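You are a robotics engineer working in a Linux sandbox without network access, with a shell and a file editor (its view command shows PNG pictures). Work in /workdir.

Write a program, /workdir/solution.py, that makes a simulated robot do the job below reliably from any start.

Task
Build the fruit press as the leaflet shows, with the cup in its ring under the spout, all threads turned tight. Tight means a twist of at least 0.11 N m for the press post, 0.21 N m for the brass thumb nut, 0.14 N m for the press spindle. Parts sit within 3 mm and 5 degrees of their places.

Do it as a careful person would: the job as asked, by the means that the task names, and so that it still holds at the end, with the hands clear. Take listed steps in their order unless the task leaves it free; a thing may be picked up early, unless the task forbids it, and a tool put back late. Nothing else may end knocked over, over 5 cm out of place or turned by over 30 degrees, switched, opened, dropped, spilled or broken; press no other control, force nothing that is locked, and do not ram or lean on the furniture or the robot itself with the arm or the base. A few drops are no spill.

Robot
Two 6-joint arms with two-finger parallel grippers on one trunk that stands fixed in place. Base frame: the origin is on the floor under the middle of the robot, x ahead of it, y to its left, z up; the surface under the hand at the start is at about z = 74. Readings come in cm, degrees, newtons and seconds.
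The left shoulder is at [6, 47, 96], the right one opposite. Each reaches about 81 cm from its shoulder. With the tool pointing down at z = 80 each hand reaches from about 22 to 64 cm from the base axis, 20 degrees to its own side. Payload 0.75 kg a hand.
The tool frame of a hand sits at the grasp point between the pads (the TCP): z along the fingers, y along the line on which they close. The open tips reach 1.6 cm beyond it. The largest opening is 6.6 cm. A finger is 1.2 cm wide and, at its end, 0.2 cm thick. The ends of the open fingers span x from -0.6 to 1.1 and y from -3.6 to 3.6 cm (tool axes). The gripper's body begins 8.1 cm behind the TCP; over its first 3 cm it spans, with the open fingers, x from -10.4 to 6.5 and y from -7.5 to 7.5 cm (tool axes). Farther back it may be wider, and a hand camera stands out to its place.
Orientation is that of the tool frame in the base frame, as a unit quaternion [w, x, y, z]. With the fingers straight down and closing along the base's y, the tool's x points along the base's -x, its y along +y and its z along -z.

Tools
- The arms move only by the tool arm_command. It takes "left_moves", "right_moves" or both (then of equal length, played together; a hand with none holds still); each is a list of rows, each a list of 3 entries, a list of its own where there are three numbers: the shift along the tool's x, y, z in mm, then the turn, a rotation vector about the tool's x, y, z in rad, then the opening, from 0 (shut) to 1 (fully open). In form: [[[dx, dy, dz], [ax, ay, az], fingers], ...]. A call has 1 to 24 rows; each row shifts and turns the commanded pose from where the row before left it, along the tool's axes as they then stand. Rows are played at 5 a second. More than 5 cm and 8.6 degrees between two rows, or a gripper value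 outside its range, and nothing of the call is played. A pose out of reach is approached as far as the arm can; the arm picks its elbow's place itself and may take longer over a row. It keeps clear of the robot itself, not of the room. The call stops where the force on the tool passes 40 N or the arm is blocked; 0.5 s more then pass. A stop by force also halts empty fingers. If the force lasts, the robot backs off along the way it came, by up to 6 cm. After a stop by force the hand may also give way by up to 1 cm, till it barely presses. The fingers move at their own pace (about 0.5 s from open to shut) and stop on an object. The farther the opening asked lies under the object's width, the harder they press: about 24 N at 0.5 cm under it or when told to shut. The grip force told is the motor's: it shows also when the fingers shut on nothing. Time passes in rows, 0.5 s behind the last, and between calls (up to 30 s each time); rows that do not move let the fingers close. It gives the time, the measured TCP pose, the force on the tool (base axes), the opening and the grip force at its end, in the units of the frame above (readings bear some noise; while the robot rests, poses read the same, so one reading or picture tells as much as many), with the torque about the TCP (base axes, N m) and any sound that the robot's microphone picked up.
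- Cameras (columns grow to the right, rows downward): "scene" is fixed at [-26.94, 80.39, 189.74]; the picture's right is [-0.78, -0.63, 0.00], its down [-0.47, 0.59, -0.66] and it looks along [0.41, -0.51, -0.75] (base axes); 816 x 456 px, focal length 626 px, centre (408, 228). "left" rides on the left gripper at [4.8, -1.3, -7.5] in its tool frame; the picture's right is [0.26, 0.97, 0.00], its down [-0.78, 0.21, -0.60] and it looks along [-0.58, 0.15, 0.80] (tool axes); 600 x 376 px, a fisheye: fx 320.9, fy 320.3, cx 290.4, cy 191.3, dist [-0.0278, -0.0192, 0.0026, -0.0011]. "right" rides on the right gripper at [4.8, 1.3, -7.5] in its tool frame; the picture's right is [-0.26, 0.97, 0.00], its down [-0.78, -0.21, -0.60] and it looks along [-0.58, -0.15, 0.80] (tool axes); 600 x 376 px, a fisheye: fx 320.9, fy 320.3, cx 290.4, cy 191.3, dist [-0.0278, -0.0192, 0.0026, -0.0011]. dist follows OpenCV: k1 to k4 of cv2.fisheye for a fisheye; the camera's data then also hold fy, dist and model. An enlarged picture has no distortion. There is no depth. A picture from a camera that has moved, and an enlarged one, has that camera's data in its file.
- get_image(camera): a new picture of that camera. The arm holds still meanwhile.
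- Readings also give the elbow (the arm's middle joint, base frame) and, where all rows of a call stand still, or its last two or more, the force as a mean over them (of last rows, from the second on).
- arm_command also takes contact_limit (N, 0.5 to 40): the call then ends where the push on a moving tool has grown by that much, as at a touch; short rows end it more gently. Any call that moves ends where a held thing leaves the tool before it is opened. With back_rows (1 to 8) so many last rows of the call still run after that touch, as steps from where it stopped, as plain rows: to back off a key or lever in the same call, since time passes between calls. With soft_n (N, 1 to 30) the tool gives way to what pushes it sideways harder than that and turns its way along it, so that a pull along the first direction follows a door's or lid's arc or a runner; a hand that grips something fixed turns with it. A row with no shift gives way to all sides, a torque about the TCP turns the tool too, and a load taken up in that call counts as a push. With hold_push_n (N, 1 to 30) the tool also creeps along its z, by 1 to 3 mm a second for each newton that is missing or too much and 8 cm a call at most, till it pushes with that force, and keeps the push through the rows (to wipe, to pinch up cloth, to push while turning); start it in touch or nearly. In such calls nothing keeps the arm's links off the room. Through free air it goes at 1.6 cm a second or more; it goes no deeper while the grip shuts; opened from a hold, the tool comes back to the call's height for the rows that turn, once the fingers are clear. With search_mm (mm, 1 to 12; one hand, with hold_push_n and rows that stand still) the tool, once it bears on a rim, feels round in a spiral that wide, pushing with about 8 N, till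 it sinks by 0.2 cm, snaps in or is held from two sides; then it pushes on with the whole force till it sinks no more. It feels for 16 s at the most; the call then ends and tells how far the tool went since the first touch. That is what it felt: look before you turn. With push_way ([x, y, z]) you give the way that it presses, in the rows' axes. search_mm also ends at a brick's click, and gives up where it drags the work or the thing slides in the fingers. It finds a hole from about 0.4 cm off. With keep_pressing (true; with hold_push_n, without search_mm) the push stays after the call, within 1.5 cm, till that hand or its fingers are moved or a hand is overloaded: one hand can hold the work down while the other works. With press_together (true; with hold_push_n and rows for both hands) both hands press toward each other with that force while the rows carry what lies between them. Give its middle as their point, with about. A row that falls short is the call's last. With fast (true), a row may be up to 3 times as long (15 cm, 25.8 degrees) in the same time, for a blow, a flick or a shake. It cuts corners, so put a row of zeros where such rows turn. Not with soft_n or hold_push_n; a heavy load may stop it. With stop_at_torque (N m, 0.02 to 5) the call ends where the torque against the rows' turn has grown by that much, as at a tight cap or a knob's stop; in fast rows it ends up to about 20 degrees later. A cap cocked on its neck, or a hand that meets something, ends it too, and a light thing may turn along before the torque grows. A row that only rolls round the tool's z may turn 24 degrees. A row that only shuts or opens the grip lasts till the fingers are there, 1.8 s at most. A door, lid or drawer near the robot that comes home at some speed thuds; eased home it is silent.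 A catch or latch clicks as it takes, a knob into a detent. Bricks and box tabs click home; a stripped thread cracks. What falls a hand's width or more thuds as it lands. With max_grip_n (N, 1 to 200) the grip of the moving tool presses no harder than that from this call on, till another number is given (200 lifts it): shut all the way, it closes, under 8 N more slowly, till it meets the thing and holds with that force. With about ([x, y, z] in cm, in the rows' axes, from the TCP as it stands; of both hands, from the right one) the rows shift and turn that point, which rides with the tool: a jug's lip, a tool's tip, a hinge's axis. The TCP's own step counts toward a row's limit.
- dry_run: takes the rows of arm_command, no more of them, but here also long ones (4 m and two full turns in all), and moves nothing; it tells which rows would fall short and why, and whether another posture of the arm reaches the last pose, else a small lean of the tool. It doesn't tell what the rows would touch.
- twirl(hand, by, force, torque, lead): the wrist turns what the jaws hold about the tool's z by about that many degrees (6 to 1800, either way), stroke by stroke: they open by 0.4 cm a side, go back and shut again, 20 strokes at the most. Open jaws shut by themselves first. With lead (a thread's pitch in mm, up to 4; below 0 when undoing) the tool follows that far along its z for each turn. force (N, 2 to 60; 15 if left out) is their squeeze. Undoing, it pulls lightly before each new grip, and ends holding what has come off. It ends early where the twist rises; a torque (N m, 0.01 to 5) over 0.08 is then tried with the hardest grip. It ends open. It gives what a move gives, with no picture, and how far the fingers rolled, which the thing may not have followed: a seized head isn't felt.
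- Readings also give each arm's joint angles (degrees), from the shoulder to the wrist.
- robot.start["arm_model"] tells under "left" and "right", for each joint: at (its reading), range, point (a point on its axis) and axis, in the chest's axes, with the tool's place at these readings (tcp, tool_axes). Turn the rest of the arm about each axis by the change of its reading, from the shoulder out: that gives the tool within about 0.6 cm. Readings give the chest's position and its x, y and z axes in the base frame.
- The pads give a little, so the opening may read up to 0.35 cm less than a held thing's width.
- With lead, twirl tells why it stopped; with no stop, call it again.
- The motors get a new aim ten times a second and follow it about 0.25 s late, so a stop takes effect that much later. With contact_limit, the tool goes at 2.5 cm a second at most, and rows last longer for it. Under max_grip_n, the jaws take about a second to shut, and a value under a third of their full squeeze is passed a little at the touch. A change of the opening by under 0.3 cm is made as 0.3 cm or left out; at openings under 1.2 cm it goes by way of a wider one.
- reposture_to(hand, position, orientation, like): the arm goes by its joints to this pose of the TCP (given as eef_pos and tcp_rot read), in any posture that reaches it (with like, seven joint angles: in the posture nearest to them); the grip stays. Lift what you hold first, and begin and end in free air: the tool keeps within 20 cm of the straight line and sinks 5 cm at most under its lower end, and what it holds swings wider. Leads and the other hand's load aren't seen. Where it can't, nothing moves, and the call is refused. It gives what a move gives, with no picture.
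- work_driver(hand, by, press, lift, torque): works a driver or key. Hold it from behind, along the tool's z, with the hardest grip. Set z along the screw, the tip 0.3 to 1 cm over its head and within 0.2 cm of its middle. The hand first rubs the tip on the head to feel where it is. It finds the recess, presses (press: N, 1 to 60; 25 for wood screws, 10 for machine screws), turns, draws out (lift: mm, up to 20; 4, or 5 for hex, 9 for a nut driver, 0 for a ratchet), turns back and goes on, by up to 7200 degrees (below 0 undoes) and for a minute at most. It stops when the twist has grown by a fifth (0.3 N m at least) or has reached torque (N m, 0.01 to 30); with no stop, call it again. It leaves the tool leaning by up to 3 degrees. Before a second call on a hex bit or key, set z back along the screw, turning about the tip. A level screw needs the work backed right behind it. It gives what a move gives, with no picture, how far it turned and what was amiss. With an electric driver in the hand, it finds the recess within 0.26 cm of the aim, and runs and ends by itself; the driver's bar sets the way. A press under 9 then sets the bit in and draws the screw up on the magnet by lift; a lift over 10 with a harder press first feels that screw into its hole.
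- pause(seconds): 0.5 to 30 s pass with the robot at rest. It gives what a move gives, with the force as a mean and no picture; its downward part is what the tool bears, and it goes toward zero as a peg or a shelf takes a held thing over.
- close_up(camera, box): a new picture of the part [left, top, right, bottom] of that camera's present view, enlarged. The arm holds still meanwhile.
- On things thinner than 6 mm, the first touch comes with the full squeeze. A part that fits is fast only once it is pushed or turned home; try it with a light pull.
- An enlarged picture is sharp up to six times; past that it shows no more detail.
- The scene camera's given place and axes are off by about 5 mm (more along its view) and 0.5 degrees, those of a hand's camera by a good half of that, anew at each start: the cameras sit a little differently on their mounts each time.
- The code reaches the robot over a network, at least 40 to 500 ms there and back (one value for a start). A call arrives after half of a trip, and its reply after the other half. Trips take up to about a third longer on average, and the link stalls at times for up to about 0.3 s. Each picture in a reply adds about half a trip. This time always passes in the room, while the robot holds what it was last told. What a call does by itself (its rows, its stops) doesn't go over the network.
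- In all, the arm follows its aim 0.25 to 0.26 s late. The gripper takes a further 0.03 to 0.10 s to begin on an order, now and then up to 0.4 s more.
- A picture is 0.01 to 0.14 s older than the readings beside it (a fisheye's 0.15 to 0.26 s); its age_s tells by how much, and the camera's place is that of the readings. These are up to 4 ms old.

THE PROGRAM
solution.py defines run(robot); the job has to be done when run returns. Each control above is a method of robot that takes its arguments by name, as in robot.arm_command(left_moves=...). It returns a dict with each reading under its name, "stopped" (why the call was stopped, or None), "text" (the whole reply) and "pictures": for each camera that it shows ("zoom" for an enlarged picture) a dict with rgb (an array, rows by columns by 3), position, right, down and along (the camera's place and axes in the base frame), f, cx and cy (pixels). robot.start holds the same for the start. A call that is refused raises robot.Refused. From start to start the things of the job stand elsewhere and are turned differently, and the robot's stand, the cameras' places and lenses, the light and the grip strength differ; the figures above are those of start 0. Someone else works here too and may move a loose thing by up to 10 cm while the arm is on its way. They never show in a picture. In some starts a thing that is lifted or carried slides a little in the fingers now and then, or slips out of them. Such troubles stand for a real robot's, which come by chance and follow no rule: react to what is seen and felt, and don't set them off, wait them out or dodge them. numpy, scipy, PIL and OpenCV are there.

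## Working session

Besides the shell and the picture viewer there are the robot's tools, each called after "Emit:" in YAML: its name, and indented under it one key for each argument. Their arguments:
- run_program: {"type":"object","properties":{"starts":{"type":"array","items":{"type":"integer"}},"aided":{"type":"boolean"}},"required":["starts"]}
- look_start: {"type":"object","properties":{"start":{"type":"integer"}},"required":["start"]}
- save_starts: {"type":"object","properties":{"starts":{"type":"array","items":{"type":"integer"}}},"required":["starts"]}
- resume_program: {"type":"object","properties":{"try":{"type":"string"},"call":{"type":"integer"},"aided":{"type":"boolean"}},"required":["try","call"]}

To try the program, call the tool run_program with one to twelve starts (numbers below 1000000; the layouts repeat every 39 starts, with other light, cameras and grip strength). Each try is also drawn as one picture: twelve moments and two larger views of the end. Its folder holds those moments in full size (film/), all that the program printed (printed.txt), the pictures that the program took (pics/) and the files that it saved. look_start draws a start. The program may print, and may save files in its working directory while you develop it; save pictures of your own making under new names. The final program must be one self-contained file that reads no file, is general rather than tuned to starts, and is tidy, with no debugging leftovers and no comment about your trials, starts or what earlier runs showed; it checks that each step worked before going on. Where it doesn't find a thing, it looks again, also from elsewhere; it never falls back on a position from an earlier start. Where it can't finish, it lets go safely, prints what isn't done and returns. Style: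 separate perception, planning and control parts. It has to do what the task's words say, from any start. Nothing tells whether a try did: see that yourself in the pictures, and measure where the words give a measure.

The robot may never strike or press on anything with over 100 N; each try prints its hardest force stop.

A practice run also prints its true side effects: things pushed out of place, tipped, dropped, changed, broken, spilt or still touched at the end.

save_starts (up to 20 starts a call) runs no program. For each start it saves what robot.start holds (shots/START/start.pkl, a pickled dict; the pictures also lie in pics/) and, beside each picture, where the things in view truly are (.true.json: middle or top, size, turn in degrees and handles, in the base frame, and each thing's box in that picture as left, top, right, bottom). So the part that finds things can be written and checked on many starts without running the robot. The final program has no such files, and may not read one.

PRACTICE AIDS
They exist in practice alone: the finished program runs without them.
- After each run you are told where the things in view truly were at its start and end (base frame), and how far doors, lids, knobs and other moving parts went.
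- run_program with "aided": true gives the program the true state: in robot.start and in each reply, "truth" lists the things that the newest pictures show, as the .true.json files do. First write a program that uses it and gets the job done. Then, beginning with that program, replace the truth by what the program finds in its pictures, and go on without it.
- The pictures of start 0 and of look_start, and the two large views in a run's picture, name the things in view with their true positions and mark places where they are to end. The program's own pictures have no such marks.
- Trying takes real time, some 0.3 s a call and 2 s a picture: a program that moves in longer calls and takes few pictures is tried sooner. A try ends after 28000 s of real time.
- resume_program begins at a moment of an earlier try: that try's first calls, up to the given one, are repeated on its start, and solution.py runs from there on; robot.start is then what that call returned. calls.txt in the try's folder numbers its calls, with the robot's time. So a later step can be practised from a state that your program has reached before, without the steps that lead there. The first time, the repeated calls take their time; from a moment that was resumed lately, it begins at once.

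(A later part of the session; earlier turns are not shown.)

```bash
cd /workdir; cat src/d_vision.py
```

```text
# ======================================================================================================================
# Perception: from pictures to poses
# ======================================================================================================================

Fit = namedtuple("Fit", "pose information support seen")


class Picture:
    """A pinhole picture, the pose of its camera, and what is known to stand in the way."""

    def __init__(self, data):
        self.rgb = data["rgb"]
        self.stated = pose(data["position"], squared_up(np.stack([data["right"], data["down"], data["along"]], 1)))
        self.camera = self.stated
        self.focal, self.centre = data["f"], np.array([data["cx"], data["cy"]]) - 0.5
        self.size = np.array(self.rgb.shape[1::-1])
        self.covered = np.zeros(self.rgb.shape[:2], np.uint8)
        self.hiders = []
        self.light = cv2.GaussianBlur((self.rgb / np.float32(128)) ** np.float32(2.2), (0, 0), 0.8)

    def pixels(self, points):
        """Where points that are given in the camera's frame lie in the picture."""
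        return points[..., :2] / points[..., 2:].clip(0.3) * self.focal + self.centre

    def cover(self, corners, margin):
        """Marks the hull of some points, given in the camera's frame, as hiding what lies behind it."""
        hull = cv2.convexHull(self.pixels(corners).clip(-2e4, 2e4).astype(np.int32))
        cv2.fillConvexPoly(self.covered, hull, 1)
        cv2.polylines(self.covered, [hull], True, 1, 2 * max(1, round(margin)))

    def shows(self, frame, points, solids=()):
        """Which points of a part with this pose and these solids can be seen."""
        local = moved(inv(self.camera) @ frame, points)
        pixels = self.pixels(local)
        shown = (local[:, 2] > 1) & (pixels > 4).all(1) & (pixels < self.size - 5).all(1)
        shown[shown] = self.covered[pixels[shown, 1].astype(int), pixels[shown, 0].astype(int)] == 0
        obstacles = placed(frame, solids) + self.hiders
        if obstacles and shown.any():
            shown[shown] = ~Solids(obstacles).hide(self.camera[:3, 3], moved(frame, points[shown]))
        return shown

    def colours(self):
        """How well each pixel passes for each colour that the parts have, from 0 to 255."""
        rgb = cv2.GaussianBlur(self.rgb, (0, 0), 1.0).astype(np.float32) + 4
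        ratios = np.log(rgb[..., :2] / rgb[..., 1:])
        grey = (np.abs(ratios).max(2) < 0.2) & (rgb[..., 1] > 70) & (self.covered == 0)
        bench = np.median(rgb[grey], 0) if grey.sum() > 500 else np.full(3, 130.0)
        red, green, blue = np.moveaxis(np.log(rgb / bench), 2, 0)

        def above(value, low, high):
            return ((value - low) / (high - low)).clip(0, 1).astype(np.float32)

        warm, reddish = above(red - blue, 0.2, 0.4), above(red - 3 * green + 2 * blue, 0.1, 0.4)
        bright = above(np.maximum(red, green), -0.65, -0.4)
        shares = {"red": warm * reddish, "wood": warm * (1 - reddish), "plain": 1 - warm, "light": bright,
                  "dark": (1 - warm) * (1 - bright), "paper": above(red - blue, 0.04, 0.1) * above(blue, -0.6, -0.4)}
        return {name: (255 * share).astype(np.uint8) for name, share in shares.items()}

    def profiles(self, pixels, normals, signs, steps):
        """Along the normal of each pixel: how steeply the light changes, and the contrast where that peaks."""
        profile = 0
        for aside in (-1.5, 0, 1.5):
            at = (pixels + aside * normals[:, ::-1] * [1, -1])[:, None] + normals[:, None] * steps[:, None]
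            profile = profile + cv2.remap(self.light, at.astype(np.float32), None, cv2.INTER_LINEAR,
                                          borderMode=cv2.BORDER_REPLICATE) / 3
        slope = np.gradient(profile, steps[1] - steps[0], axis=1)
        strength = np.where(signs[:, None] * slope[..., 0] < 0, 0, norm(slope, axis=2))
        peak = np.zeros(strength.shape, bool)
        peak[:, 1:-1] = (strength[:, 1:-1] >= strength[:, 2:]) & (strength[:, 1:-1] >= strength[:, :-2])
        return strength, peak * strength / np.sqrt(profile.mean(2) + 0.02) * 64

    def edges_across(self, pixels, normals, signs, reach):
        """For each pixel the offset along its normal to the likeliest edge within reach, and that edge's contrast."""
        steps = np.arange(-reach - 0.5, reach + 0.51, 0.5)
        strength, contrast = self.profiles(pixels, normals, signs, steps)
        best = (np.sqrt(contrast) * np.exp(-0.8 * (steps / reach) ** 2)).argmax(1).clip(1, len(steps) - 2)
        before, at, after = (strength[np.arange(len(pixels)), best + k] for k in (-1, 0, 1))
        offsets = steps[best] + (0.25 * (before - after) / np.minimum(before - 2 * at + after, -1e-6)).clip(-0.5, 0.5)
        return offsets, contrast[np.arange(len(pixels)), best]


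def sureness(contrast):
    return ((contrast - 2) / 6).clip(0, 1)


def projected(pictures, shape, frame):
    """The visible edges of a posed shape: for each picture their pixels, normals and signs, and for all of them
    how they move along their normals with a twist of the shape."""
    outlines, rates = [], [np.zeros((0, 6))]
    for picture in pictures:
        view = inv(picture.camera) @ frame
        points, ways, signs = shape.outline(inv(view)[:3, 3])
        shown = picture.shows(frame, points, shape.solids)
        if shown.any():
            points, local = points[shown], moved(view, points[shown])
            pixels = picture.pixels(local)
            along = picture.pixels(local + 0.01 * ways[shown] @ view[:3, :3].T) - pixels
            normals = along[:, ::-1] * [1, -1] / (norm(along, axis=1, keepdims=True) + 1e-12)
            pull = np.c_[normals, -(normals * local[:, :2]).sum(1) / local[:, 2]] * picture.focal / local[:, 2:] @ view[:3, :3]
            outlines.append((picture, pixels, normals, signs[shown]))
            rates.append(np.c_[pull, np.cross(points, pull)])
    return outlines, np.vstack(rates)


def likely_twists(pictures, shape, guess, doubt, count):
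    """Draws twists of a guessed pose from their covariance and breeds those that put most edges on the pictures'."""
    outlines, rates = projected(pictures, shape, guess)
    if len(rates) < 8:
        return [np.zeros(6)]
    scatter = math.sqrt(np.einsum("ni,ij,nj->n", rates, doubt, rates).mean())
    reach, random = int(min(150, 4 * scatter + 6)), np.random.default_rng(0)
    merit = np.vstack([np.sqrt(sureness(picture.profiles(*outline, np.arange(-reach, reach + 1.0))[1]))
                       for picture, *outline in outlines]).astype(np.float32)
    chosen = random.permutation(len(rates))[:220]
    rates, merit = rates[chosen], merit[chosen]
    prior, metric = inv(doubt), rates.T @ rates / len(rates)
    twists = np.vstack([np.zeros(6), 1.3 * random.multivariate_normal(np.zeros(6), doubt, 3000)])
    for blur in np.geomspace(max(2.0, scatter / 3.5), 1.5, 4):
        soft = np.max([np.roll(merit, k, 1) * (1 - (k / (1.8 * blur)) ** 2) for k in range(-int(1.8 * blur), int(1.8 * blur) + 1)], 0)
        soft -= 0.7 * soft.mean(1, keepdims=True)
        columns = (twists @ rates.T + reach + 0.5).astype(int).clip(0, 2 * reach)
        scores = soft[np.arange(len(rates)), columns].mean(1) - np.einsum("ni,ij,nj->n", twists, prior, twists) / 250
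        best = twists[np.argsort(-scores)[:60]]
        steps = random.multivariate_normal(np.zeros(6), inv(4 * prior + 10 * metric / blur ** 2), (24, len(best)))
        twists = np.vstack([best, *(best + steps)])
    distinct = [best[0]]
    for twist in best:
        if len(distinct) < count and all((twist - other) @ metric @ (twist - other) > 6 for other in distinct):
            distinct.append(twist)
    return distinct


def refine(pictures, shape, guess, prior, frame):
    """Moves a shape from a pose that is nearly right till its edges lie on the pictures'."""
    for reach in (6, 4.5, 3.5, 2.5, 2):
        outlines, rates = projected(pictures, shape, frame)
        if not outlines:
            return Fit(frame, np.zeros((6, 6)), 0.0, 0)
        offsets, contrast = np.hstack([picture.edges_across(*outline, reach) for picture, *outline in outlines])
        twist, known = np.zeros(6), to_twist(inv(guess) @ frame)
        for width in (0.7, 0.45, 0.3):
            trust = sureness(contrast) / (1 + ((offsets - rates @ twist) / (width * reach)) ** 2) ** 2 / (0.45 * reach) ** 2
            information = rates.T @ (rates * trust[:, None])
            twist = np.linalg.solve(information + prior, rates.T @ (trust * offsets) - prior @ known)
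        frame = frame @ from_twist(twist)
    agreeing = np.sqrt(sureness(contrast)) * np.exp(-0.5 * ((offsets - rates @ twist) / 0.8) ** 2)
    return Fit(frame, information, agreeing.mean(), len(offsets))


def fit_shape(pictures, shape, guess, doubt):
    """The pose in which a shape agrees best with some pictures, given a guess and the covariance of its twist."""
    prior = inv(doubt)

    def merit(fit):
        twist = to_twist(inv(guess) @ fit.pose)
        return fit.support - twist @ prior @ twist / 250

    fits = []
    for twist in likely_twists(pictures, shape, guess, doubt, 3):
        if not fits or max(fit.support for fit in fits) < 0.8:
            fits.append(refine(pictures, shape, guess, prior, guess @ from_twist(twist)))
    return max(fits, key=merit)


def colour_support(pictures, shape, frame):
    """The share of a posed shape's visible spots that have their colour."""
    points, shares = np.array([point for _, point in shape.spots]), []
    for picture in pictures:
        pixels = picture.pixels(moved(inv(picture.camera) @ frame, points)).round().astype(int)
        shares += [picture.colours[colour][y, x] / 255 for (colour, _), (x, y), shown
                   in zip(shape.spots, pixels, picture.shows(frame, points)) if shown]
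    return np.mean(shares) if shares else 0.0


def likely_places(picture, shape, area, yaws=None, level=TABLE, cell=0.3, count=4):
    """Poses at which an upright shape may stand in the area (middle, half sizes), judged by key edges and colours.

    The picture is laid flat at each height that matters, so that moving the shape only shifts its pattern."""
    keys = shape.edges[shape.edges[:, 7] > 0]
    keys = keys[np.linspace(0, len(keys) - 1, min(len(keys), 110)).astype(int)]
    spots = np.array([point for _, point in shape.spots])
    border = int(norm(np.vstack([keys[:, :2], spots[:, :2]]), axis=1).max() / cell) + 2
    middle, half = np.asarray(area[0][:2]), (np.ones(2) * area[1] / cell).astype(int)
    x, y = np.meshgrid(*(middle[i] + cell * np.arange(-half[i] - border, half[i] + border + 1) for i in (0, 1)))
    soft = cv2.GaussianBlur(picture.rgb, (0, 0), max(0.5, 0.45 * cell * picture.focal / norm(picture.camera[:3, 3] - [*middle, level])))
    layers = {}

    def layer(z):
        if z not in layers:
            at = picture.pixels(moved(inv(picture.camera), np.stack([x, y, 0 * x + level + z], -1))).astype(np.float32)
            hidden = cv2.dilate(cv2.remap(picture.covered, at, None, cv2.INTER_NEAREST, borderValue=1), np.ones((3, 3)))
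            flat = cv2.remap(soft, at, None, cv2.INTER_LINEAR).astype(np.float32)
            slopes = cv2.Sobel(flat, -1, 1, 0) / 8, cv2.Sobel(flat, -1, 0, 1) / 8
            across = [np.abs(slopes[1] * math.cos(a) - slopes[0] * math.sin(a)).max(2) for a in np.arange(8) * np.pi / 8]
            maps = {k: cv2.GaussianBlur((across[k] - across[k - 4]) / (across[k] + across[k - 4] + 4), (0, 0), 0.6)
                    for k in range(8)}
            maps.update({name: cv2.remap(picture.colours[name], at, None, cv2.INTER_LINEAR) / np.float32(255) - 0.7
                         for name in {name for name, _ in shape.spots}})
            layers[z] = {name: np.where(hidden, np.float32(0), values) for name, values in maps.items()}
        return layers[z]

    yaws = (np.arange(0, shape.period, 4.0) if shape.period else [0.0]) if yaws is None else yaws
    scores = np.zeros((len(yaws), 2 * half[1] + 1, 2 * half[0] + 1), np.float32)
    for score, yaw in zip(scores, yaws):
        ways = np.round((np.degrees(np.arctan2(keys[:, 4], keys[:, 3])) + yaw) / 22.5).astype(int) % 8
        for points, names in ((keys[:, :3], ways), (spots, [name for name, _ in shape.spots])):
            total = np.zeros_like(score)
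            for (u, v), z, name in zip(np.round(moved(turn("z", yaw), points)[:, :2] / cell).astype(int) + border,
                                       np.round(points[:, 2] * 2) / 2, names):
                total += layer(z)[name][v:v + score.shape[0], u:u + score.shape[1]]
            score += total / len(points)
    best, turned, places = scores.max(0), scores.argmax(0), []
    for _ in range(count):
        v, u = np.unravel_index(best.argmax(), best.shape)
        if best[v, u] > 0:
            places.append((best[v, u], standing(*(middle + cell * ([u, v] - half)), level, yaws[turned[v, u]])))
        cv2.circle(best, (int(u), int(v)), int(1.5 / cell), -1.0, -1)
    return places


def fisheye_slopes(lens, pixels):
    """The directions, as slopes against the camera's axis, in which pixels of a hand's camera look."""
    plain = (pixels - [lens["cx"], lens["cy"]]) / [lens["f"], lens["fy"]]
    bent = angle = norm(plain, axis=-1, keepdims=True) + 1e-9
    for _ in range(6):
        angle = bent / np.polyval([*lens["dist"][::-1], 1], angle ** 2)
    return plain / bent * np.tan(angle)


class Zoom:
    """Chooses the box of a hand's camera whose enlargement, the square round its corners, holds a given field."""

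    def __init__(self, lens):
        height, width = lens["rgb"].shape[:2]
        columns = [span for span in itertools.combinations(range(0, width + 1, 20), 2) if span[1] - span[0] >= 80]
        rows = [span for span in itertools.combinations(range(0, height + 1, 25), 2) if span[1] - span[0] >= 50]
        self.boxes = np.array([(left, top, right, bottom) for left, right in columns for top, bottom in rows])
        slopes = fisheye_slopes(lens, self.boxes[:, [[0, 1], [2, 1], [0, 3], [2, 3]]])
        self.middles, self.halves = (slopes.min(1) + slopes.max(1)) / 2, np.ptp(slopes, axis=1).max(1) / 2

    def box_for(self, points, margin):
        slopes = (points[:, :2] / points[:, 2:].clip(0.3)).clip(-2, 2)
        needed = np.maximum(self.middles - slopes.min(0), slopes.max(0) - self.middles).max(1) + margin
        return self.boxes[(self.halves + 8 * (needed - self.halves).clip(0)).argmin()].tolist()


Sighting = namedtuple("Sighting", "hand joints press whitening")


class Calibration:
    """Where the press stands, and by how much both arms are off their drawing.

    All of it is solved together from the poses in which the hands' cameras have seen the press."""

    DOUBT = np.r_[12, 12, 0.03, 2, np.tile([1.2, 0.6, 0.6, 3.5, 2, 3.5, 0.3, 0.3, 0.6, 0.005, 0.005, 0.005,
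                                            0.25, 0.3, 0.2, 0.005, 0.005, 0.002], 2)]
    OWN = {"left": slice(4, 22), "right": slice(22, 40)}
    SLACK = spread(0.05, 0.1)

    def __init__(self, mounts):
        self.chains, self.sightings = {hand: Chain(hand, mount) for hand, mount in mounts.items()}, []
        self.expected = np.r_[48, 5, TABLE, np.zeros(37)]
        self.values, self.covariance = self.expected.copy(), np.diag(self.DOUBT ** 2)

    @property
    def press(self):
        return standing(*self.values[:4])

    def expect(self, place, within):
        self.values[:2] = self.expected[:2] = place
        self.covariance[[0, 1], [0, 1]] = within ** 2

    def _misses(self, hand, joints, seen):
        """How far off the press is expected from where a camera sees it, and how that changes with each value."""
        chain, own = Chain(hand, self.chains[hand].stated_mount), self.OWN[hand]

        def miss(values):
            return to_twist(inv(chain.adjust(values[own]).camera(joints) @ seen) @ standing(*values[:4]))

        at, steps = miss(self.values), np.diag(1e-4 * self.DOUBT)
        rates = np.zeros(at.shape + self.values.shape)
        for k in np.r_[0:4, own]:
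            rates[..., k] = (miss(self.values + steps[k]) - at) / steps[k, k]
        return at, rates

    def doubt(self, hand, joints):
        """The covariance of the press's pose, as a hand's camera will see it at these joint readings."""
        seen = inv(self.chains[hand].camera(joints)) @ self.press
        rates, carry = self._misses(hand, joints, seen)[1], adjoint(inv(seen))
        return rates @ self.covariance @ rates.T + carry @ self.SLACK @ carry.T

    def add(self, hand, joints, seen, information):
        """Takes in a sighting, in place of those from much the same posture."""
        carry = adjoint(inv(seen))
        noise = inv(information / 4 + inv(spread(10, 30))) + carry @ self.SLACK @ carry.T
        self.sightings = [s for s in self.sightings if s.hand != hand or np.abs(s.joints - joints).max() > 3]
        self.sightings.append(Sighting(hand, joints, seen, np.linalg.cholesky(inv(noise)).T))
        groups = [(hand, *(np.array([s[k] for s in self.sightings if s.hand == hand]) for k in (1, 2, 3)))
                  for hand in sorted({s.hand for s in self.sightings})]
        for softness in (np.inf, 8.0, 4.0):
            misses = [(whitening, *self._misses(hand, joints, seen)) for hand, joints, seen, whitening in groups]
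            at = np.vstack([np.einsum("nij,nj->ni", whitening, miss) for whitening, miss, _ in misses])
            rates = np.vstack([whitening @ rates for whitening, _, rates in misses])
            trust = 1 / (1 + (at ** 2).sum(1) / softness ** 2)
            self.covariance = inv(np.einsum("n,nij,nik->jk", trust, rates, rates) + np.diag(self.DOUBT ** -2.0))
            self.values = self.values - self.covariance @ (np.einsum("n,nij,ni->j", trust, rates, at)
                                                           + (self.values - self.expected) / self.DOUBT ** 2)
        for hand, chain in self.chains.items():
            chain.adjust(self.values[self.OWN[hand]])
```

```bash
cd /workdir; cat src/e_scene.py
```

```text
# ======================================================================================================================
# Perception: what is where
# ======================================================================================================================

class Part:
    """A thing of the job: its pose on the bench or in the press, or else its pose in the tool that holds it."""

    def __init__(self, name, shape):
        self.name, self.shape = name, shape
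        self.pose = self.in_tool = self.rack = self.seat = self.grip_width = None

    @property
    def solids(self):
        return [] if self.pose is None else placed(self.pose, self.shape.solids)


class World:
    """All that is known about the bench."""

    def __init__(self, calibration):
        self.calibration = calibration
        self.base = Part("base", BASE)
        self.stave_rack, self.post_rack = Part("stave rack", STAVE_RACK), Part("post rack", POST_RACK)
        self.staves = self._racked("stave", STAVE, self.stave_rack, STAVE_SEATS)
        self.posts = self._racked("post", POST, self.post_rack, POST_SEATS)
        self.nuts = self._racked("nut", NUT, self.post_rack, NUT_SEATS)
        self.hoop, self.ram, self.yoke = Part("hoop", HOOP), Part("ram", RAM), Part("yoke", YOKE)
        self.spindle, self.cup, self.leaflet = Part("spindle", SPINDLE), Part("cup", CUP), Part("leaflet", LEAFLET)
        self.loose = [self.stave_rack, self.post_rack, self.hoop, self.ram, self.yoke, self.cup, self.leaflet, self.spindle]
        self.parts = [self.base, *self.loose, *self.staves, *self.posts, *self.nuts]
        self.unknown = [block((0, 200), both(200), (0, TABLE + 17))]

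    @staticmethod
    def _racked(name, shape, rack, seats):
        parts = [Part(f"{name} {k + 1}", shape) for k in range(len(seats))]
        for part, seat in zip(parts, seats):
            part.rack, part.seat = rack, seat
        return parts

    @property
    def press(self):
        return self.calibration.press

    def contents(self, rack):
        return [part for part in self.parts if part.rack is rack]

    def shape_of(self, part):
        """A part's shape with whatever stands in it."""
        return part.shape.joined([(inner.shape, inner.seat) for inner in self.contents(part)])

    def put(self, part, frame):
        part.pose = frame
        for inner in self.contents(part):
            inner.pose = None if frame is None else frame @ inner.seat

    def build_in(self, part, seat):
        part.rack, part.seat, part.pose = self.base, seat, self.press @ seat

    def part_solids(self, without=()):
        self.put(self.base, self.press)
        return [solid for part in self.parts if part not in without for solid in part.solids]

    def obstacles(self, without=()):
        """Everything that an arm has to keep off, with all the room that parts not yet found might fill."""
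        x, y = self.press[:2, 3]
        solids = room_solids(self.press) + self.part_solids(without) + self.unknown
        if self.leaflet.pose is None:
            solids.append(block((x + 17, 200), (y - 60, y + 5), (0, TABLE + 27)))
        return solids


Finding = namedtuple("Finding", "pose support")
UPRIGHT = spread([0.6, 0.6, 0.12], [0.3, 0.3, 3])


def footprint(picture, bench):
    """The middle and half sizes of the piece of the bench (lowest and highest corner) that a picture shows."""
    cells = np.stack([*grid(*(np.arange(bench[0][i], bench[1][i] + 1, 2.0) for i in (0, 1))), ], 1)
    cells = cells[picture.shows(np.eye(4), np.c_[cells, np.full(len(cells), TABLE + 2)])]
    return ((cells.min(0) + cells.max(0)) / 2, np.ptp(cells, axis=0) / 2 + 3) if len(cells) > 20 else None


def find_shape(pictures, shape, bench, levels=(TABLE,), doubt=UPRIGHT, yaws=None, hints=()):
    """The pose on a piece of the bench at which a shape agrees best with some pictures, or None."""
    leads = []
    for picture in pictures:
        area = footprint(picture, bench)
        for level in levels if area else ():
            leads += likely_places(picture, shape, area, yaws, level, count=2)
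    tried, findings = [], []
    for guess in [*hints, *(lead[1] for lead in sorted(leads, key=lambda lead: -lead[0]))]:
        if len(tried) < 5 and all(norm(guess[:3, 3] - other[:3, 3]) > 0.8 for other in tried):
            tried.append(guess)
            fit = fit_shape(pictures, shape, guess, doubt)
            if fit.seen >= 25:
                findings.append(Finding(fit.pose, fit.support * min(1, 0.15 + colour_support(pictures, shape, fit.pose))))
    return max(findings, key=lambda finding: finding.support, default=None)


class Eyes:
    """Takes pictures with the hands' cameras and keeps the calibration and the world up to date with them."""

    def __init__(self, robot, world, arms):
        self.robot, self.world, self.arms, self.calibration = robot, world, arms, world.calibration
        self.zoom = Zoom(robot.start["pictures"]["left"])

    def _aim(self, picture, without=()):
        """Gives a picture its camera's true pose and all that may hide something from it, but for some parts."""
        hand, without = picture.hand, [inner for part in without for inner in (part, *self.world.contents(part))]
        picture.camera = self.arms[hand].chain.camera(picture.joints) if picture.anchored is None else self.world.press @ picture.anchored
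        picture.hiders = picture.robot_solids + room_solids(self.world.press)[1:2] + self.world.part_solids(without)
        picture.hiders += [solid for part, solids in picture.loads if part not in without for solid in solids]
        return picture

    def photograph(self, hand, points, margin=0.04, without=()):
        """An enlarged picture that holds some points."""
        arm, mount = self.arms[hand], self.arms[hand].chain.mount
        box = self.zoom.box_for(moved(inv(arm.tool @ mount), points), margin)
        picture = Picture(self.robot.close_up(camera=hand, box=box)["pictures"]["zoom"])
        picture.hand, picture.joints, picture.anchored = hand, arm.joints, None
        for sign in (1, -1):
            picture.cover(moved(inv(mount), finger_corners(arm.width, sign, (1.7, -4.4, -5.6))), 0.012 * picture.focal)
        picture.robot_solids = [solid for other in self.arms.values() if other is not arm
                                for solid in other.solids]
        picture.loads = [(other.load, other.load_solids) for other in self.arms.values() if other.load]
        return self._aim(picture, without)

    def overview(self, reply):
        """Finds the press roughly in the picture of the scene camera. Tells whether that worked."""
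        picture = Picture(reply["pictures"]["scene"])
        for arm in self.arms.values():
            for solid in arm.solids:
                picture.cover(moved(inv(picture.camera), corners_of(solid)), 1)
        found = find_shape([picture], BASE, ((25, -25), (72, 35)), doubt=spread([1, 1, 0.3], [0.4, 0.4, 3]),
                           yaws=np.arange(-20, 21, 4.0))
        if found and found.support > 0.55:
            self.calibration.expect(found.pose[:2, 3], 2.0)
        return bool(found and found.support > 0.55)

    def sight_press(self, hand):
        """Looks at the press and calibrates with it. Tells whether it was seen."""
        calibration, arm = self.calibration, self.arms[hand]
        doubt = calibration.doubt(hand, arm.joints)
        off = math.sqrt(np.trace(doubt[:3, :3])) + 10 * math.sqrt(np.trace(doubt[3:, 3:]))
        corners = [corners_of(solid) for solid in BASE.solids if off > 0.3 or solid[0][2, 3] > 2]
        picture = self.photograph(hand, moved(calibration.press, np.vstack(corners)), 0.02 + min(0.3, off / 50), [self.world.base])
        fit = fit_shape([picture], BASE, calibration.press, 2 * doubt)
        if fit.support < 0.7 and off > 0.25:
            area, yaws = (calibration.press[:3, 3], min(30, 3 + 2 * off)), yaw_of(calibration.press) + np.arange(-9, 10, 3.0)
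            leads = [lead for lift in (-3, -1.5, 0, 1.5, 3) for lead in likely_places(picture, BASE, area, yaws, TABLE + lift, 0.4, 2)]
            fits = [fit_shape([picture], BASE, guess, spread(1, 3)) for _, guess in sorted(leads, key=lambda lead: -lead[0])[:3]]
            fit = max([fit, *fits], key=lambda fit: fit.support * (fit.seen >= 60))
        note("press", hand, off=off, support=fit.support, seen=fit.seen, err=to_twist(inv(calibration.press) @ fit.pose) * [1, 1, 1, 57, 57, 57], show=(picture, BASE, fit.pose), quiet=off < 0.3 and fit.support > 0.7)
        if fit.seen < 60 or fit.support < (0.7 if off > 0.25 else 0.55):
            return False
        calibration.add(hand, arm.joints, inv(picture.camera) @ fit.pose, fit.information)
        return True

    def at_press(self, hand, points):
        """A close picture of some points by the press, its camera anchored to the press as it shows there."""
        world, picture = self.world, self.photograph(hand, points, 0.15, [self.world.base])
        shape, doubt = world.shape_of(world.base), self.calibration.doubt(hand, picture.joints)
        fit = fit_shape([picture], shape, world.press, 3 * doubt)
        note("anchor", hand, support=fit.support, seen=fit.seen, err=to_twist(inv(world.press) @ fit.pose) * [1, 1, 1, 57, 57, 57], show=(picture, shape, fit.pose))
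        if fit.seen >= 40 and fit.support > 0.45:
            seen = inv(picture.camera) @ fit.pose
            if fit.support > 0.6:
                self.calibration.add(hand, picture.joints, seen, fit.information)
            picture.anchored = inv(seen)
        return picture

    def measure(self, part, pictures, guess, doubt):
        """The pose of a part that is about where it is guessed to be, or None."""
        pictures = [self._aim(picture, [part]) for picture in pictures]
        fit = fit_shape(pictures, part.shape, guess, doubt)
        for picture in pictures:
            note("measure", part.name, picture.hand, support=fit.support, seen=fit.seen, err=to_twist(inv(guess) @ fit.pose) * [1, 1, 1, 57, 57, 57], show=(picture, part.shape, fit.pose))
        return fit.pose if fit.seen >= 12 and fit.support > 0.45 else None

    def measure_load(self, arm, pictures):
        """Measures how a hand holds its load. Tells whether the load was seen."""
        guess, pads = arm.load_pose, arm.tool @ shift(PAD_MIDDLE, 0, 1.0)
        seen = self.measure(arm.load, pictures, guess, spread_about(guess, pads, [0.25, 0.1, 0.25], [1.2, 3, 1.2]))
        if seen is not None:
            arm.load.in_tool = inv(arm.tool) @ seen
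        return seen is not None

    def locate(self, hand, part):
        """Looks closely at a part, and at the rack that it stands in. Tells whether it is still about there."""
        world = self.world
        picture = self.photograph(hand, moved(part.pose, part.shape.corners), 0.25 if part.rack else 0.1)
        for seen, shifts, degrees in [(part.rack, [0.6, 0.6, 0.12], [0.3, 0.3, 3]), (part, [0.1, 0.1, 0.05], [1.5, 1.5, 2])] \
                if part.rack else [(part, [0.6, 0.6, 0.12], [1, 1, 3])]:
            shape, doubt = world.shape_of(seen), spread_about(seen.pose, pose(moved(seen.pose, seen.shape.middle)), shifts, degrees)
            fit = fit_shape([self._aim(picture, [seen])], shape, seen.pose, doubt)
            note("locate", seen.name, support=fit.support, seen=fit.seen, err=to_twist(inv(seen.pose) @ fit.pose) * [1, 1, 1, 57, 57, 57], show=(picture, shape, fit.pose))
            if fit.seen < 12 or fit.support < 0.45:
                return False
            world.put(seen, fit.pose)
        return True

    def scan(self, hand):
        """A wide picture of what lies beyond the fingers."""
        return self.photograph(hand, moved(self.arms[hand].chain.camera(self.arms[hand].joints), [(-0.65, -1.1, 1), (0.65, 0.2, 1)]), 0)

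    def search(self, part, pictures, near=None):
        """Looks for a loose part in some pictures: all over the bench, or near a place. Tells whether it was found."""
        world, middle = self.world, self.world.press[:2, 3]
        bench = (middle - [23, 63], middle + [40, 63]) if near is None else (near[:2] - 14, near[:2] + 14)
        for picture in pictures:
            self._aim(picture, [part])
        if part is world.spindle:
            found = self._spindle(pictures, bench)
        else:
            yaws = np.arange(-40, 41, 2.0) if part is world.leaflet else None
            found = find_shape(pictures, world.shape_of(part), bench, yaws=yaws)
        note("search", part.name, support=found and found.support, at=found and found.pose[:3, 3], yaw=found and yaw_of(found.pose), lean=found and lean_of(found.pose))
        if found and found.support > 0.5:
            world.put(part, found.pose)
        return bool(found and found.support > 0.5)

    def _spindle(self, pictures, bench):
        """The spindle stands in the post rack or lies about."""
        findings = []
        if self.world.post_rack.pose is not None:
            upright = self.world.post_rack.pose @ SPINDLE_SEAT
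            findings += [fit_shape(pictures, SPINDLE, upright @ turn("z", yaw), spread(0.15, [2, 2, 10]))
                         for yaw in range(0, 180, 15)]
        lying = find_shape(pictures, LYING_SPINDLE, bench, (TABLE, TABLE + BOARD_TOP), spread([0.6, 0.6, 0.5], [10, 6, 4]))
        findings = [Finding(fit.pose, fit.support) for fit in findings if fit.seen >= 25]
        findings += [Finding(lying.pose @ LYING, lying.support)] if lying else []
        return max(findings, key=lambda finding: finding.support, default=None)
```

```bash
cd /workdir; cat src/f_planning.py
```

```text
# ======================================================================================================================
# Planning: free paths, viewpoints and grasps
# ======================================================================================================================

TAKING_GAP, SWEEP_GAP, RELEASE_GAP, LIFT, HANDOVER_COST = 0.55, 0.5, 0.3, 2.8, 3.0


class Stuck(Exception):
    """A step cannot be done the way it was tried."""


def balls_in(solids):
    """Balls that roughly fill some solids."""
    balls = []
    for middle, half, bore in solids:
        if bore > 0 or (bore == 0 and half[0] > 1.5 * half[2]):
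            radius = max(0.45, min(half[2], (half[0] - bore) / 2))
            rim = half[0] - min(radius, (half[0] - bore) / 2)
            spots = [(*at, z) for at in polygon(rim, 14) * np.cos(np.pi / 14) for z in {*both(max(0, half[2] - radius))}]
        else:
            radius = half.min()
            spots = itertools.product(*(np.linspace(*both(h - radius), math.ceil(min(12, h / radius - 0.1))) for h in half))
        balls += [(*moved(middle, spot), radius) for spot in spots]
    return np.array(balls).reshape(-1, 4)


class Space:
    """The room that one arm has among some solids, with a given opening and perhaps a load (solids in the tool's frame)."""

    def __init__(self, chain, solids, opening=FULL_OPENING, load=()):
        self.chain, self.solids = chain, Solids(solids)
        self.groups = [finger_balls(opening), body_balls(chain.hand) + [0, 0, 0, 0.2]] + ([balls_in(load)] if load else [])

    def clearance(self, joints, enough=3.0):
        """How far the arm keeps from everything in each posture; far below zero where it cannot take the posture."""
        result = np.full(len(joints), -9.0)
        able = joint_room(joints) > -3
        if able.any():
            elbow, wrist, tool = self.chain.frames(joints[able])
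            links = np.concatenate([moved(frame, np.outer(np.linspace(*ends, 6), UP))
                                    for frame, ends in ((elbow, (-20, 0)), (wrist, (-25, -3)))], 1)
            sets = [(moved(tool, balls[:, :3]), balls[:, 3]) for balls in self.groups] + [(links, 3.5)]
            result[able] = np.min([self.solids.clearance(*balls, enough) for balls in sets], 0)
        return result

    def route(self, start, goal, margin=2.5):
        """A joint path that keeps the margin, or near its ends as much of it as the ends have; or None."""
        ends = np.array([start, goal])
        places, rooms = self.chain.tool(ends)[:, :3, 3], self.clearance(ends, margin)

        def free(path):
            away = norm(self.chain.tool(path)[:, None, :3, 3] - places, axis=2)
            needed = np.minimum((rooms - 0.15 * np.abs(rooms) - 0.1 + 0.15 * away).min(1), margin - 0.1)
            return self.clearance(path, margin) >= needed

        def leg(first, second):
            return np.linspace(first, second, 2 + int(np.abs((second - first) * [1, 1, 1, 0.4, 0.4, 0.25]).max() / 1.2))

        if free(leg(start, goal)).all():
            return leg(start, goal)
        random = np.random.default_rng(0)
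        lifted = [self.chain.joints_for(shift(z=rise) @ tool @ shift(z=-back))
                  for tool in self.chain.tool(ends) for rise, back in ((4, 0), (9, 0), (0, 5), (7, 5), (15, 8))]
        blends = [start + (goal - start) * share for share in (0, 0.3, 0.7, 1)]
        raised = [q + [0, -back, -up, 0, 0, 0] for q in blends for back, up in ((12, -5), (25, -8), (40, -15), (15, 15))]
        loose = start + (goal - start) * random.random((40, 1)) + random.normal([0, -25, 5, 0, 0, 0], 18, (40, 6))
        nodes = np.vstack([lifted, raised, loose])
        nodes = nodes[joint_room(nodes) > 0]
        nodes = np.vstack([ends, nodes[free(nodes)]])
        lengths = norm((nodes[:, None] - nodes) * [1, 1, 0.8, 0.3, 0.4, 0.3], axis=2) + 6
        checked = {}
        while len(checked) < 250:
            order = shortest_way(lengths)
            if not order:
                break
            for pair in zip(order, order[1:]):
                if pair not in checked:
                    checked[pair] = free(leg(*nodes[list(pair)])).all()
                if not checked[pair]:
                    lengths[pair] = lengths[pair[::-1]] = np.inf
                    break
            else:
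                return np.vstack([leg(nodes[i], nodes[j]) for i, j in zip(order, order[1:])])
        return None


def shortest_way(lengths):
    """The nodes on the shortest way from node 0 to node 1."""
    costs, before = lengths[0].copy(), np.zeros(len(lengths), int)
    for _ in range(5):
        through = costs[:, None] + lengths
        before = np.where(through.min(0) < costs, through.argmin(0), before)
        costs = np.minimum(costs, through.min(0))
    order = [1] if np.isfinite(costs[1]) else []
    while order and order[0] != 0:
        order.insert(0, int(before[order[0]]))
    return order


def viewpoints(space, target, distances, margin=3.0):
    """Postures in which the hand's camera has a point in clear view beyond the fingers, and their distances."""
    swing, tilt, roll, distance = grid(np.arange(-75, 76, 25), np.arange(0, 61, 12), np.arange(-150, 151, 30), distances)
    tools = pointing((0, 0, 0), space.chain.bearing_to(target) + swing, tilt, roll)
    sight = np.array([-0.1, 0.05 * space.chain.side, 1.0])
    tools[:, :3, 3] = target - np.einsum("nij,nj->ni", tools[:, :3, :3], space.chain.mount[:3, 3] + np.outer(distance, sight))
    joints = space.chain.joints_for(tools)
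    able = np.flatnonzero(joint_room(joints) > 3)
    able = able[space.clearance(joints[able], margin) >= margin]
    return joints[able], distance[able]


def side_view(space, present, points, hiders, other_eye):
    """A posture from which a hand's camera sees some points well, and from another side than another eye does."""
    target, hiders = points.mean(0), Solids(hiders)
    postures = np.vstack([present, viewpoints(space, target, (24, 32), 5.0)[0]])
    cameras = space.chain.camera(postures)
    sights, other = cameras[:, :3, 3] - target, (other_eye - target) / norm(other_eye - target)
    merits = 40 * norm(np.cross(sights, other), axis=1).clip(None, 0.85 * norm(sights, axis=1)) / norm(sights, axis=1)
    merits -= 0.7 * norm(sights, axis=1) + 0.08 * np.abs(postures - present).max(1)
    ahead = moved(inv(cameras[0]), target)
    in_view = ahead[2] > 15 and abs(ahead[0]) < 0.55 * ahead[2] and -0.95 < ahead[1] / ahead[2] < -0.1
    merits[0] += 8 if in_view and space.clearance(present[None], 4.0)[0] >= 4 else -np.inf
    best = np.argsort(-merits)[:120]
    merits = merits[best] - [50 * hiders.hide(camera[:3, 3], points).mean() for camera in cameras[best]]
    note("side view", merit=merits.max(), stay=best[merits.argmax()] == 0, sight=sights[best[merits.argmax()]])
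    return postures[best[merits.argmax()]] if np.isfinite(merits.max()) else None


def way_up(chain, joints, height):
    """A joint path that takes the fingers straight up, swinging them out only as far as the arm's reach asks."""
    tool, path = chain.tool(joints), [joints]
    bearing, tilt = chain.bearing_to(tool[:3, 3]), 0
    for z in np.arange(tool[2, 3] + 1, height + 1):
        for tilt in np.arange(tilt, 90, 1.0):
            swung = turn("z", bearing) @ turn("y", -tilt) @ turn("z", -bearing) @ tool
            posture = chain.joints_for(pose((*tool[:2, 3], z), swung[:3, :3]))
            if posture[2] > 35 and posture[4] < 118:
                path.append(posture)
                break


def parking(hand):
    return DRAWN[hand].joints_for(pointing((30, 41 * SIDES[hand], 118), -14 * SIDES[hand], 10))




def posture_cost(joints):
    """Grows as a joint nears an end of its range, and is endless where there is no room left to correct."""
    room = joint_room(joints)
    return np.where(room < 3, np.inf, ((13 - room).clip(0) / 6) ** 2)


def opening_for(width, gap):
    return min(FULL_OPENING, width + 2 * gap)


def grip_costs(chain, solids, grips, frames, away, gap):
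    """The cost of each grip on a part in each of some poses: the open hand comes and goes along its fingers, the
    part along a shift that leads away."""
    tools = frames @ np.array([grip.tool for grip in grips])[:, None]
    widths, costs = (np.array([grip[k] for grip in grips])[:, None] for k in (1, 2))
    postures = [chain.joints_for(tools @ shift(z=-back)) for back in (0, 2, 5)]
    ends = [postures[0], postures[2], chain.joints_for(pose(away) @ tools)]
    costs = costs + np.max([posture_cost(joints) for joints in ends], 0) + 1.2 * (1 + tools[..., 2, 2])
    costs[np.ptp(ends, axis=0).max(-1) > 60] = np.inf
    for width in np.unique(widths):
        space, clear = Space(chain, solids, opening_for(width, gap)), np.full(costs.shape, 0.6)
        for joints in postures:
            chosen = np.isfinite(costs) & (widths == width) & (clear > 0.05)
            clear[chosen] = np.minimum(clear[chosen], space.clearance(joints[chosen], 0.6))
        costs += np.where(clear > 0.05, ((0.6 - clear) / 0.4) ** 2, np.inf)
    return costs


def other_hand(hand):
    return "left" if hand == "right" else "right"


def putting_costs(chain, solids, shape, grips, target):
    """The cost of each grip for each seat of a target and each way round that the part fits there."""
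    return np.stack([cost + grip_costs(chain, solids, grips, seat @ shape.symmetries,
                                       target.hover + UP * max(0, target.mouth - seat[2, 3]), RELEASE_GAP)
                     for seat, cost in zip(target.seats, target.costs)], 1)


def in_world(target, press):
    return target._replace(seats=[press @ seat for seat in target.seats], mouth=target.mouth + press[2, 3])


def meeting(giver, taker, held, shape, costs, solids):
    """Where one hand, holding a part, can give it to the other, whose grips have some costs.

    Gives the cost of that, the giver's joints and the taker's grip, or None."""
    offers = []
    in_the_way = Solids(placed(held.tool, hand_solids(held.width, 2 * RELEASE_GAP))
                        + placed(held.tool @ shift(z=-3), hand_solids(held.width + 2 * RELEASE_GAP)))
    for k in np.argsort(costs)[:min(60, np.isfinite(costs).sum())]:
        grip = shape.grips[k]
        balls, tools = np.vstack([finger_balls(opening_for(grip.width, TAKING_GAP)), body_balls(taker.hand)]), shape.symmetries @ grip.tool
        room = np.min([in_the_way.clearance(moved(tools @ shift(z=-back), balls[:, :3]), balls[:, 3], 1.5) for back in (0, 3)], 0)
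        offers += [Grip(tool, grip.width, costs[k] + 1.5 - free) for tool, free in zip(tools, room) if free > 0.3]
    offers = sorted(offers, key=lambda grip: grip.cost)[:150]
    x, y, z, swing, tilt, roll = grid((29, 37), (-9, 0, 9), (106,), (-45, -20, 0, 20, 45), (5, 20, 35, 50, 65), (-75, -45, -20, 0, 20, 45, 75))
    tools = pointing(np.c_[x, y, z], swing - 60 * giver.side, tilt, roll)
    postures = giver.joints_for(tools)
    ease = posture_cost(postures) + posture_cost(giver.joints_for(tools @ shift(z=-5)))
    postures, frames, ease = postures[ease < 2], tools[ease < 2] @ inv(held.tool), ease[ease < 2]
    if not offers:
        return None
    takes = frames @ np.array([grip.tool for grip in offers])[:, None]
    totals = np.array([grip.cost for grip in offers])[:, None] + ease + 3 * (1 - np.abs(frames[:, 2, 2]))
    totals += np.maximum(posture_cost(taker.joints_for(takes)), posture_cost(taker.joints_for(takes @ shift(z=-5))))
    for offer, place in zip(*np.unravel_index(np.argsort(totals, axis=None)[:min(40, np.isfinite(totals).sum())], totals.shape)):
        giving = Space(giver, solids, held.width, placed(inv(held.tool), shape.solids))
        taking = Space(taker, solids + giver.solids(postures[place], held.width)[:2])
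        if min(giving.clearance(postures[place][None]), taking.clearance(taker.joints_for(takes[offer, place])[None])) > 2:
            return totals[offer, place], postures[place], offers[offer]
    return None


Pick = namedtuple("Pick", "cost hand part grip")


def plan_pick(world, parts, target):
    """The hand, the part out of some alike and the grip with which a target is best served."""
    shape, target, picks, takes, puts = parts[0].shape, in_world(target, world.press), [], {}, {}
    variants = np.concatenate([shape.symmetries @ lean for lean in [np.eye(4), *shape.leans]])
    frames = np.concatenate([part.pose @ variants for part in parts])
    chains = world.calibration.chains
    for hand, chain in chains.items():
        takes[hand] = grip_costs(chain, world.obstacles(parts if len(parts) == 1 else ()), shape.grips, frames, LIFT * UP, TAKING_GAP)
        takes[hand] += np.tile(np.arange(len(variants)) >= len(shape.symmetries), len(parts))
        puts[hand] = putting_costs(chain, world.obstacles(parts), shape, shape.grips, target).min((1, 2))

    def pick(hand, k, cost):
        part, variant = divmod(takes[hand][k].argmin(), len(variants))
        return Pick(cost + takes[hand][k].min(), hand, parts[part], (variants[variant], shape.grips[k]))

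    for hand in SIDES:
        k = (takes[hand].min(1) + puts[hand]).argmin()
        picks.append(pick(hand, k, puts[hand][k]))
    for hand in SIDES:
        ease = takes[hand].min(1)
        for k in np.argsort(ease + np.random.default_rng(0).random(len(ease)))[:8]:
            if ease[k] + HANDOVER_COST + puts[other_hand(hand)].min() < min(pick.cost for pick in picks):
                met = meeting(chains[hand], chains[other_hand(hand)], shape.grips[k], shape, puts[other_hand(hand)], world.obstacles(parts))
                picks += [pick(hand, k, HANDOVER_COST + met[0])] if met else []
    best = min(picks, key=lambda pick: pick.cost)
    if not np.isfinite(best.cost):
        raise Stuck(f"no grip brings the {parts[0].name} to its place")
    return best



class Sweep(namedtuple("Sweep", "merit hand hold tilt bearings")):
    """How a hand turns a round part: its tilt, and the bearings that it passes in one stroke, clockwise."""

    def tools(self, frames, bearings):
        return frames @ pinching((0, 0, self.hold.height), bearings, self.tilt, self.hold.depth)


def longest_run(able, joints):
    """The indices of the longest stretch of a round of postures that an arm can pass in one go."""
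    runs = [[]]
    for k in np.tile(np.arange(len(able)), 2):
        if not able[k] or np.abs(joints[k] - joints[k - 1]).max() > 15:
            runs.append([])
        runs[-1] += [k] * int(able[k])
    return max(runs, key=len)


def plan_sweep(chain, solids, frames, hold):
    """The best way for an arm to turn a part that sinks from the first pose to the last."""
    space, bearings, sweeps = Space(chain, solids, opening_for(hold.width, SWEEP_GAP)), np.arange(180, -180, -5.0), []
    for tilt in range(-70, 71, 5):
        sweep = Sweep(0, chain.hand, hold, tilt, bearings)
        postures = [chain.joints_for(sweep.tools(frame, bearings)) for frame in frames]
        able = np.all([(joint_room(joints) > 4) & (joints[:, 2] > 34) & (joints[:, 4] > 18) for joints in postures], 0)
        for joints in postures:
            able[able] = space.clearance(joints[able], 0.3) >= 0.3
        run = longest_run(able, postures[0])
        if len(run) > 4:
            span = 5 * (len(run) - 1)
            sweeps.append(sweep._replace(merit=min(span, 200) - abs(tilt), bearings=bearings[run[0]] - np.arange(0, span + 1, 5)))
    return max(sweeps, default=None)
```

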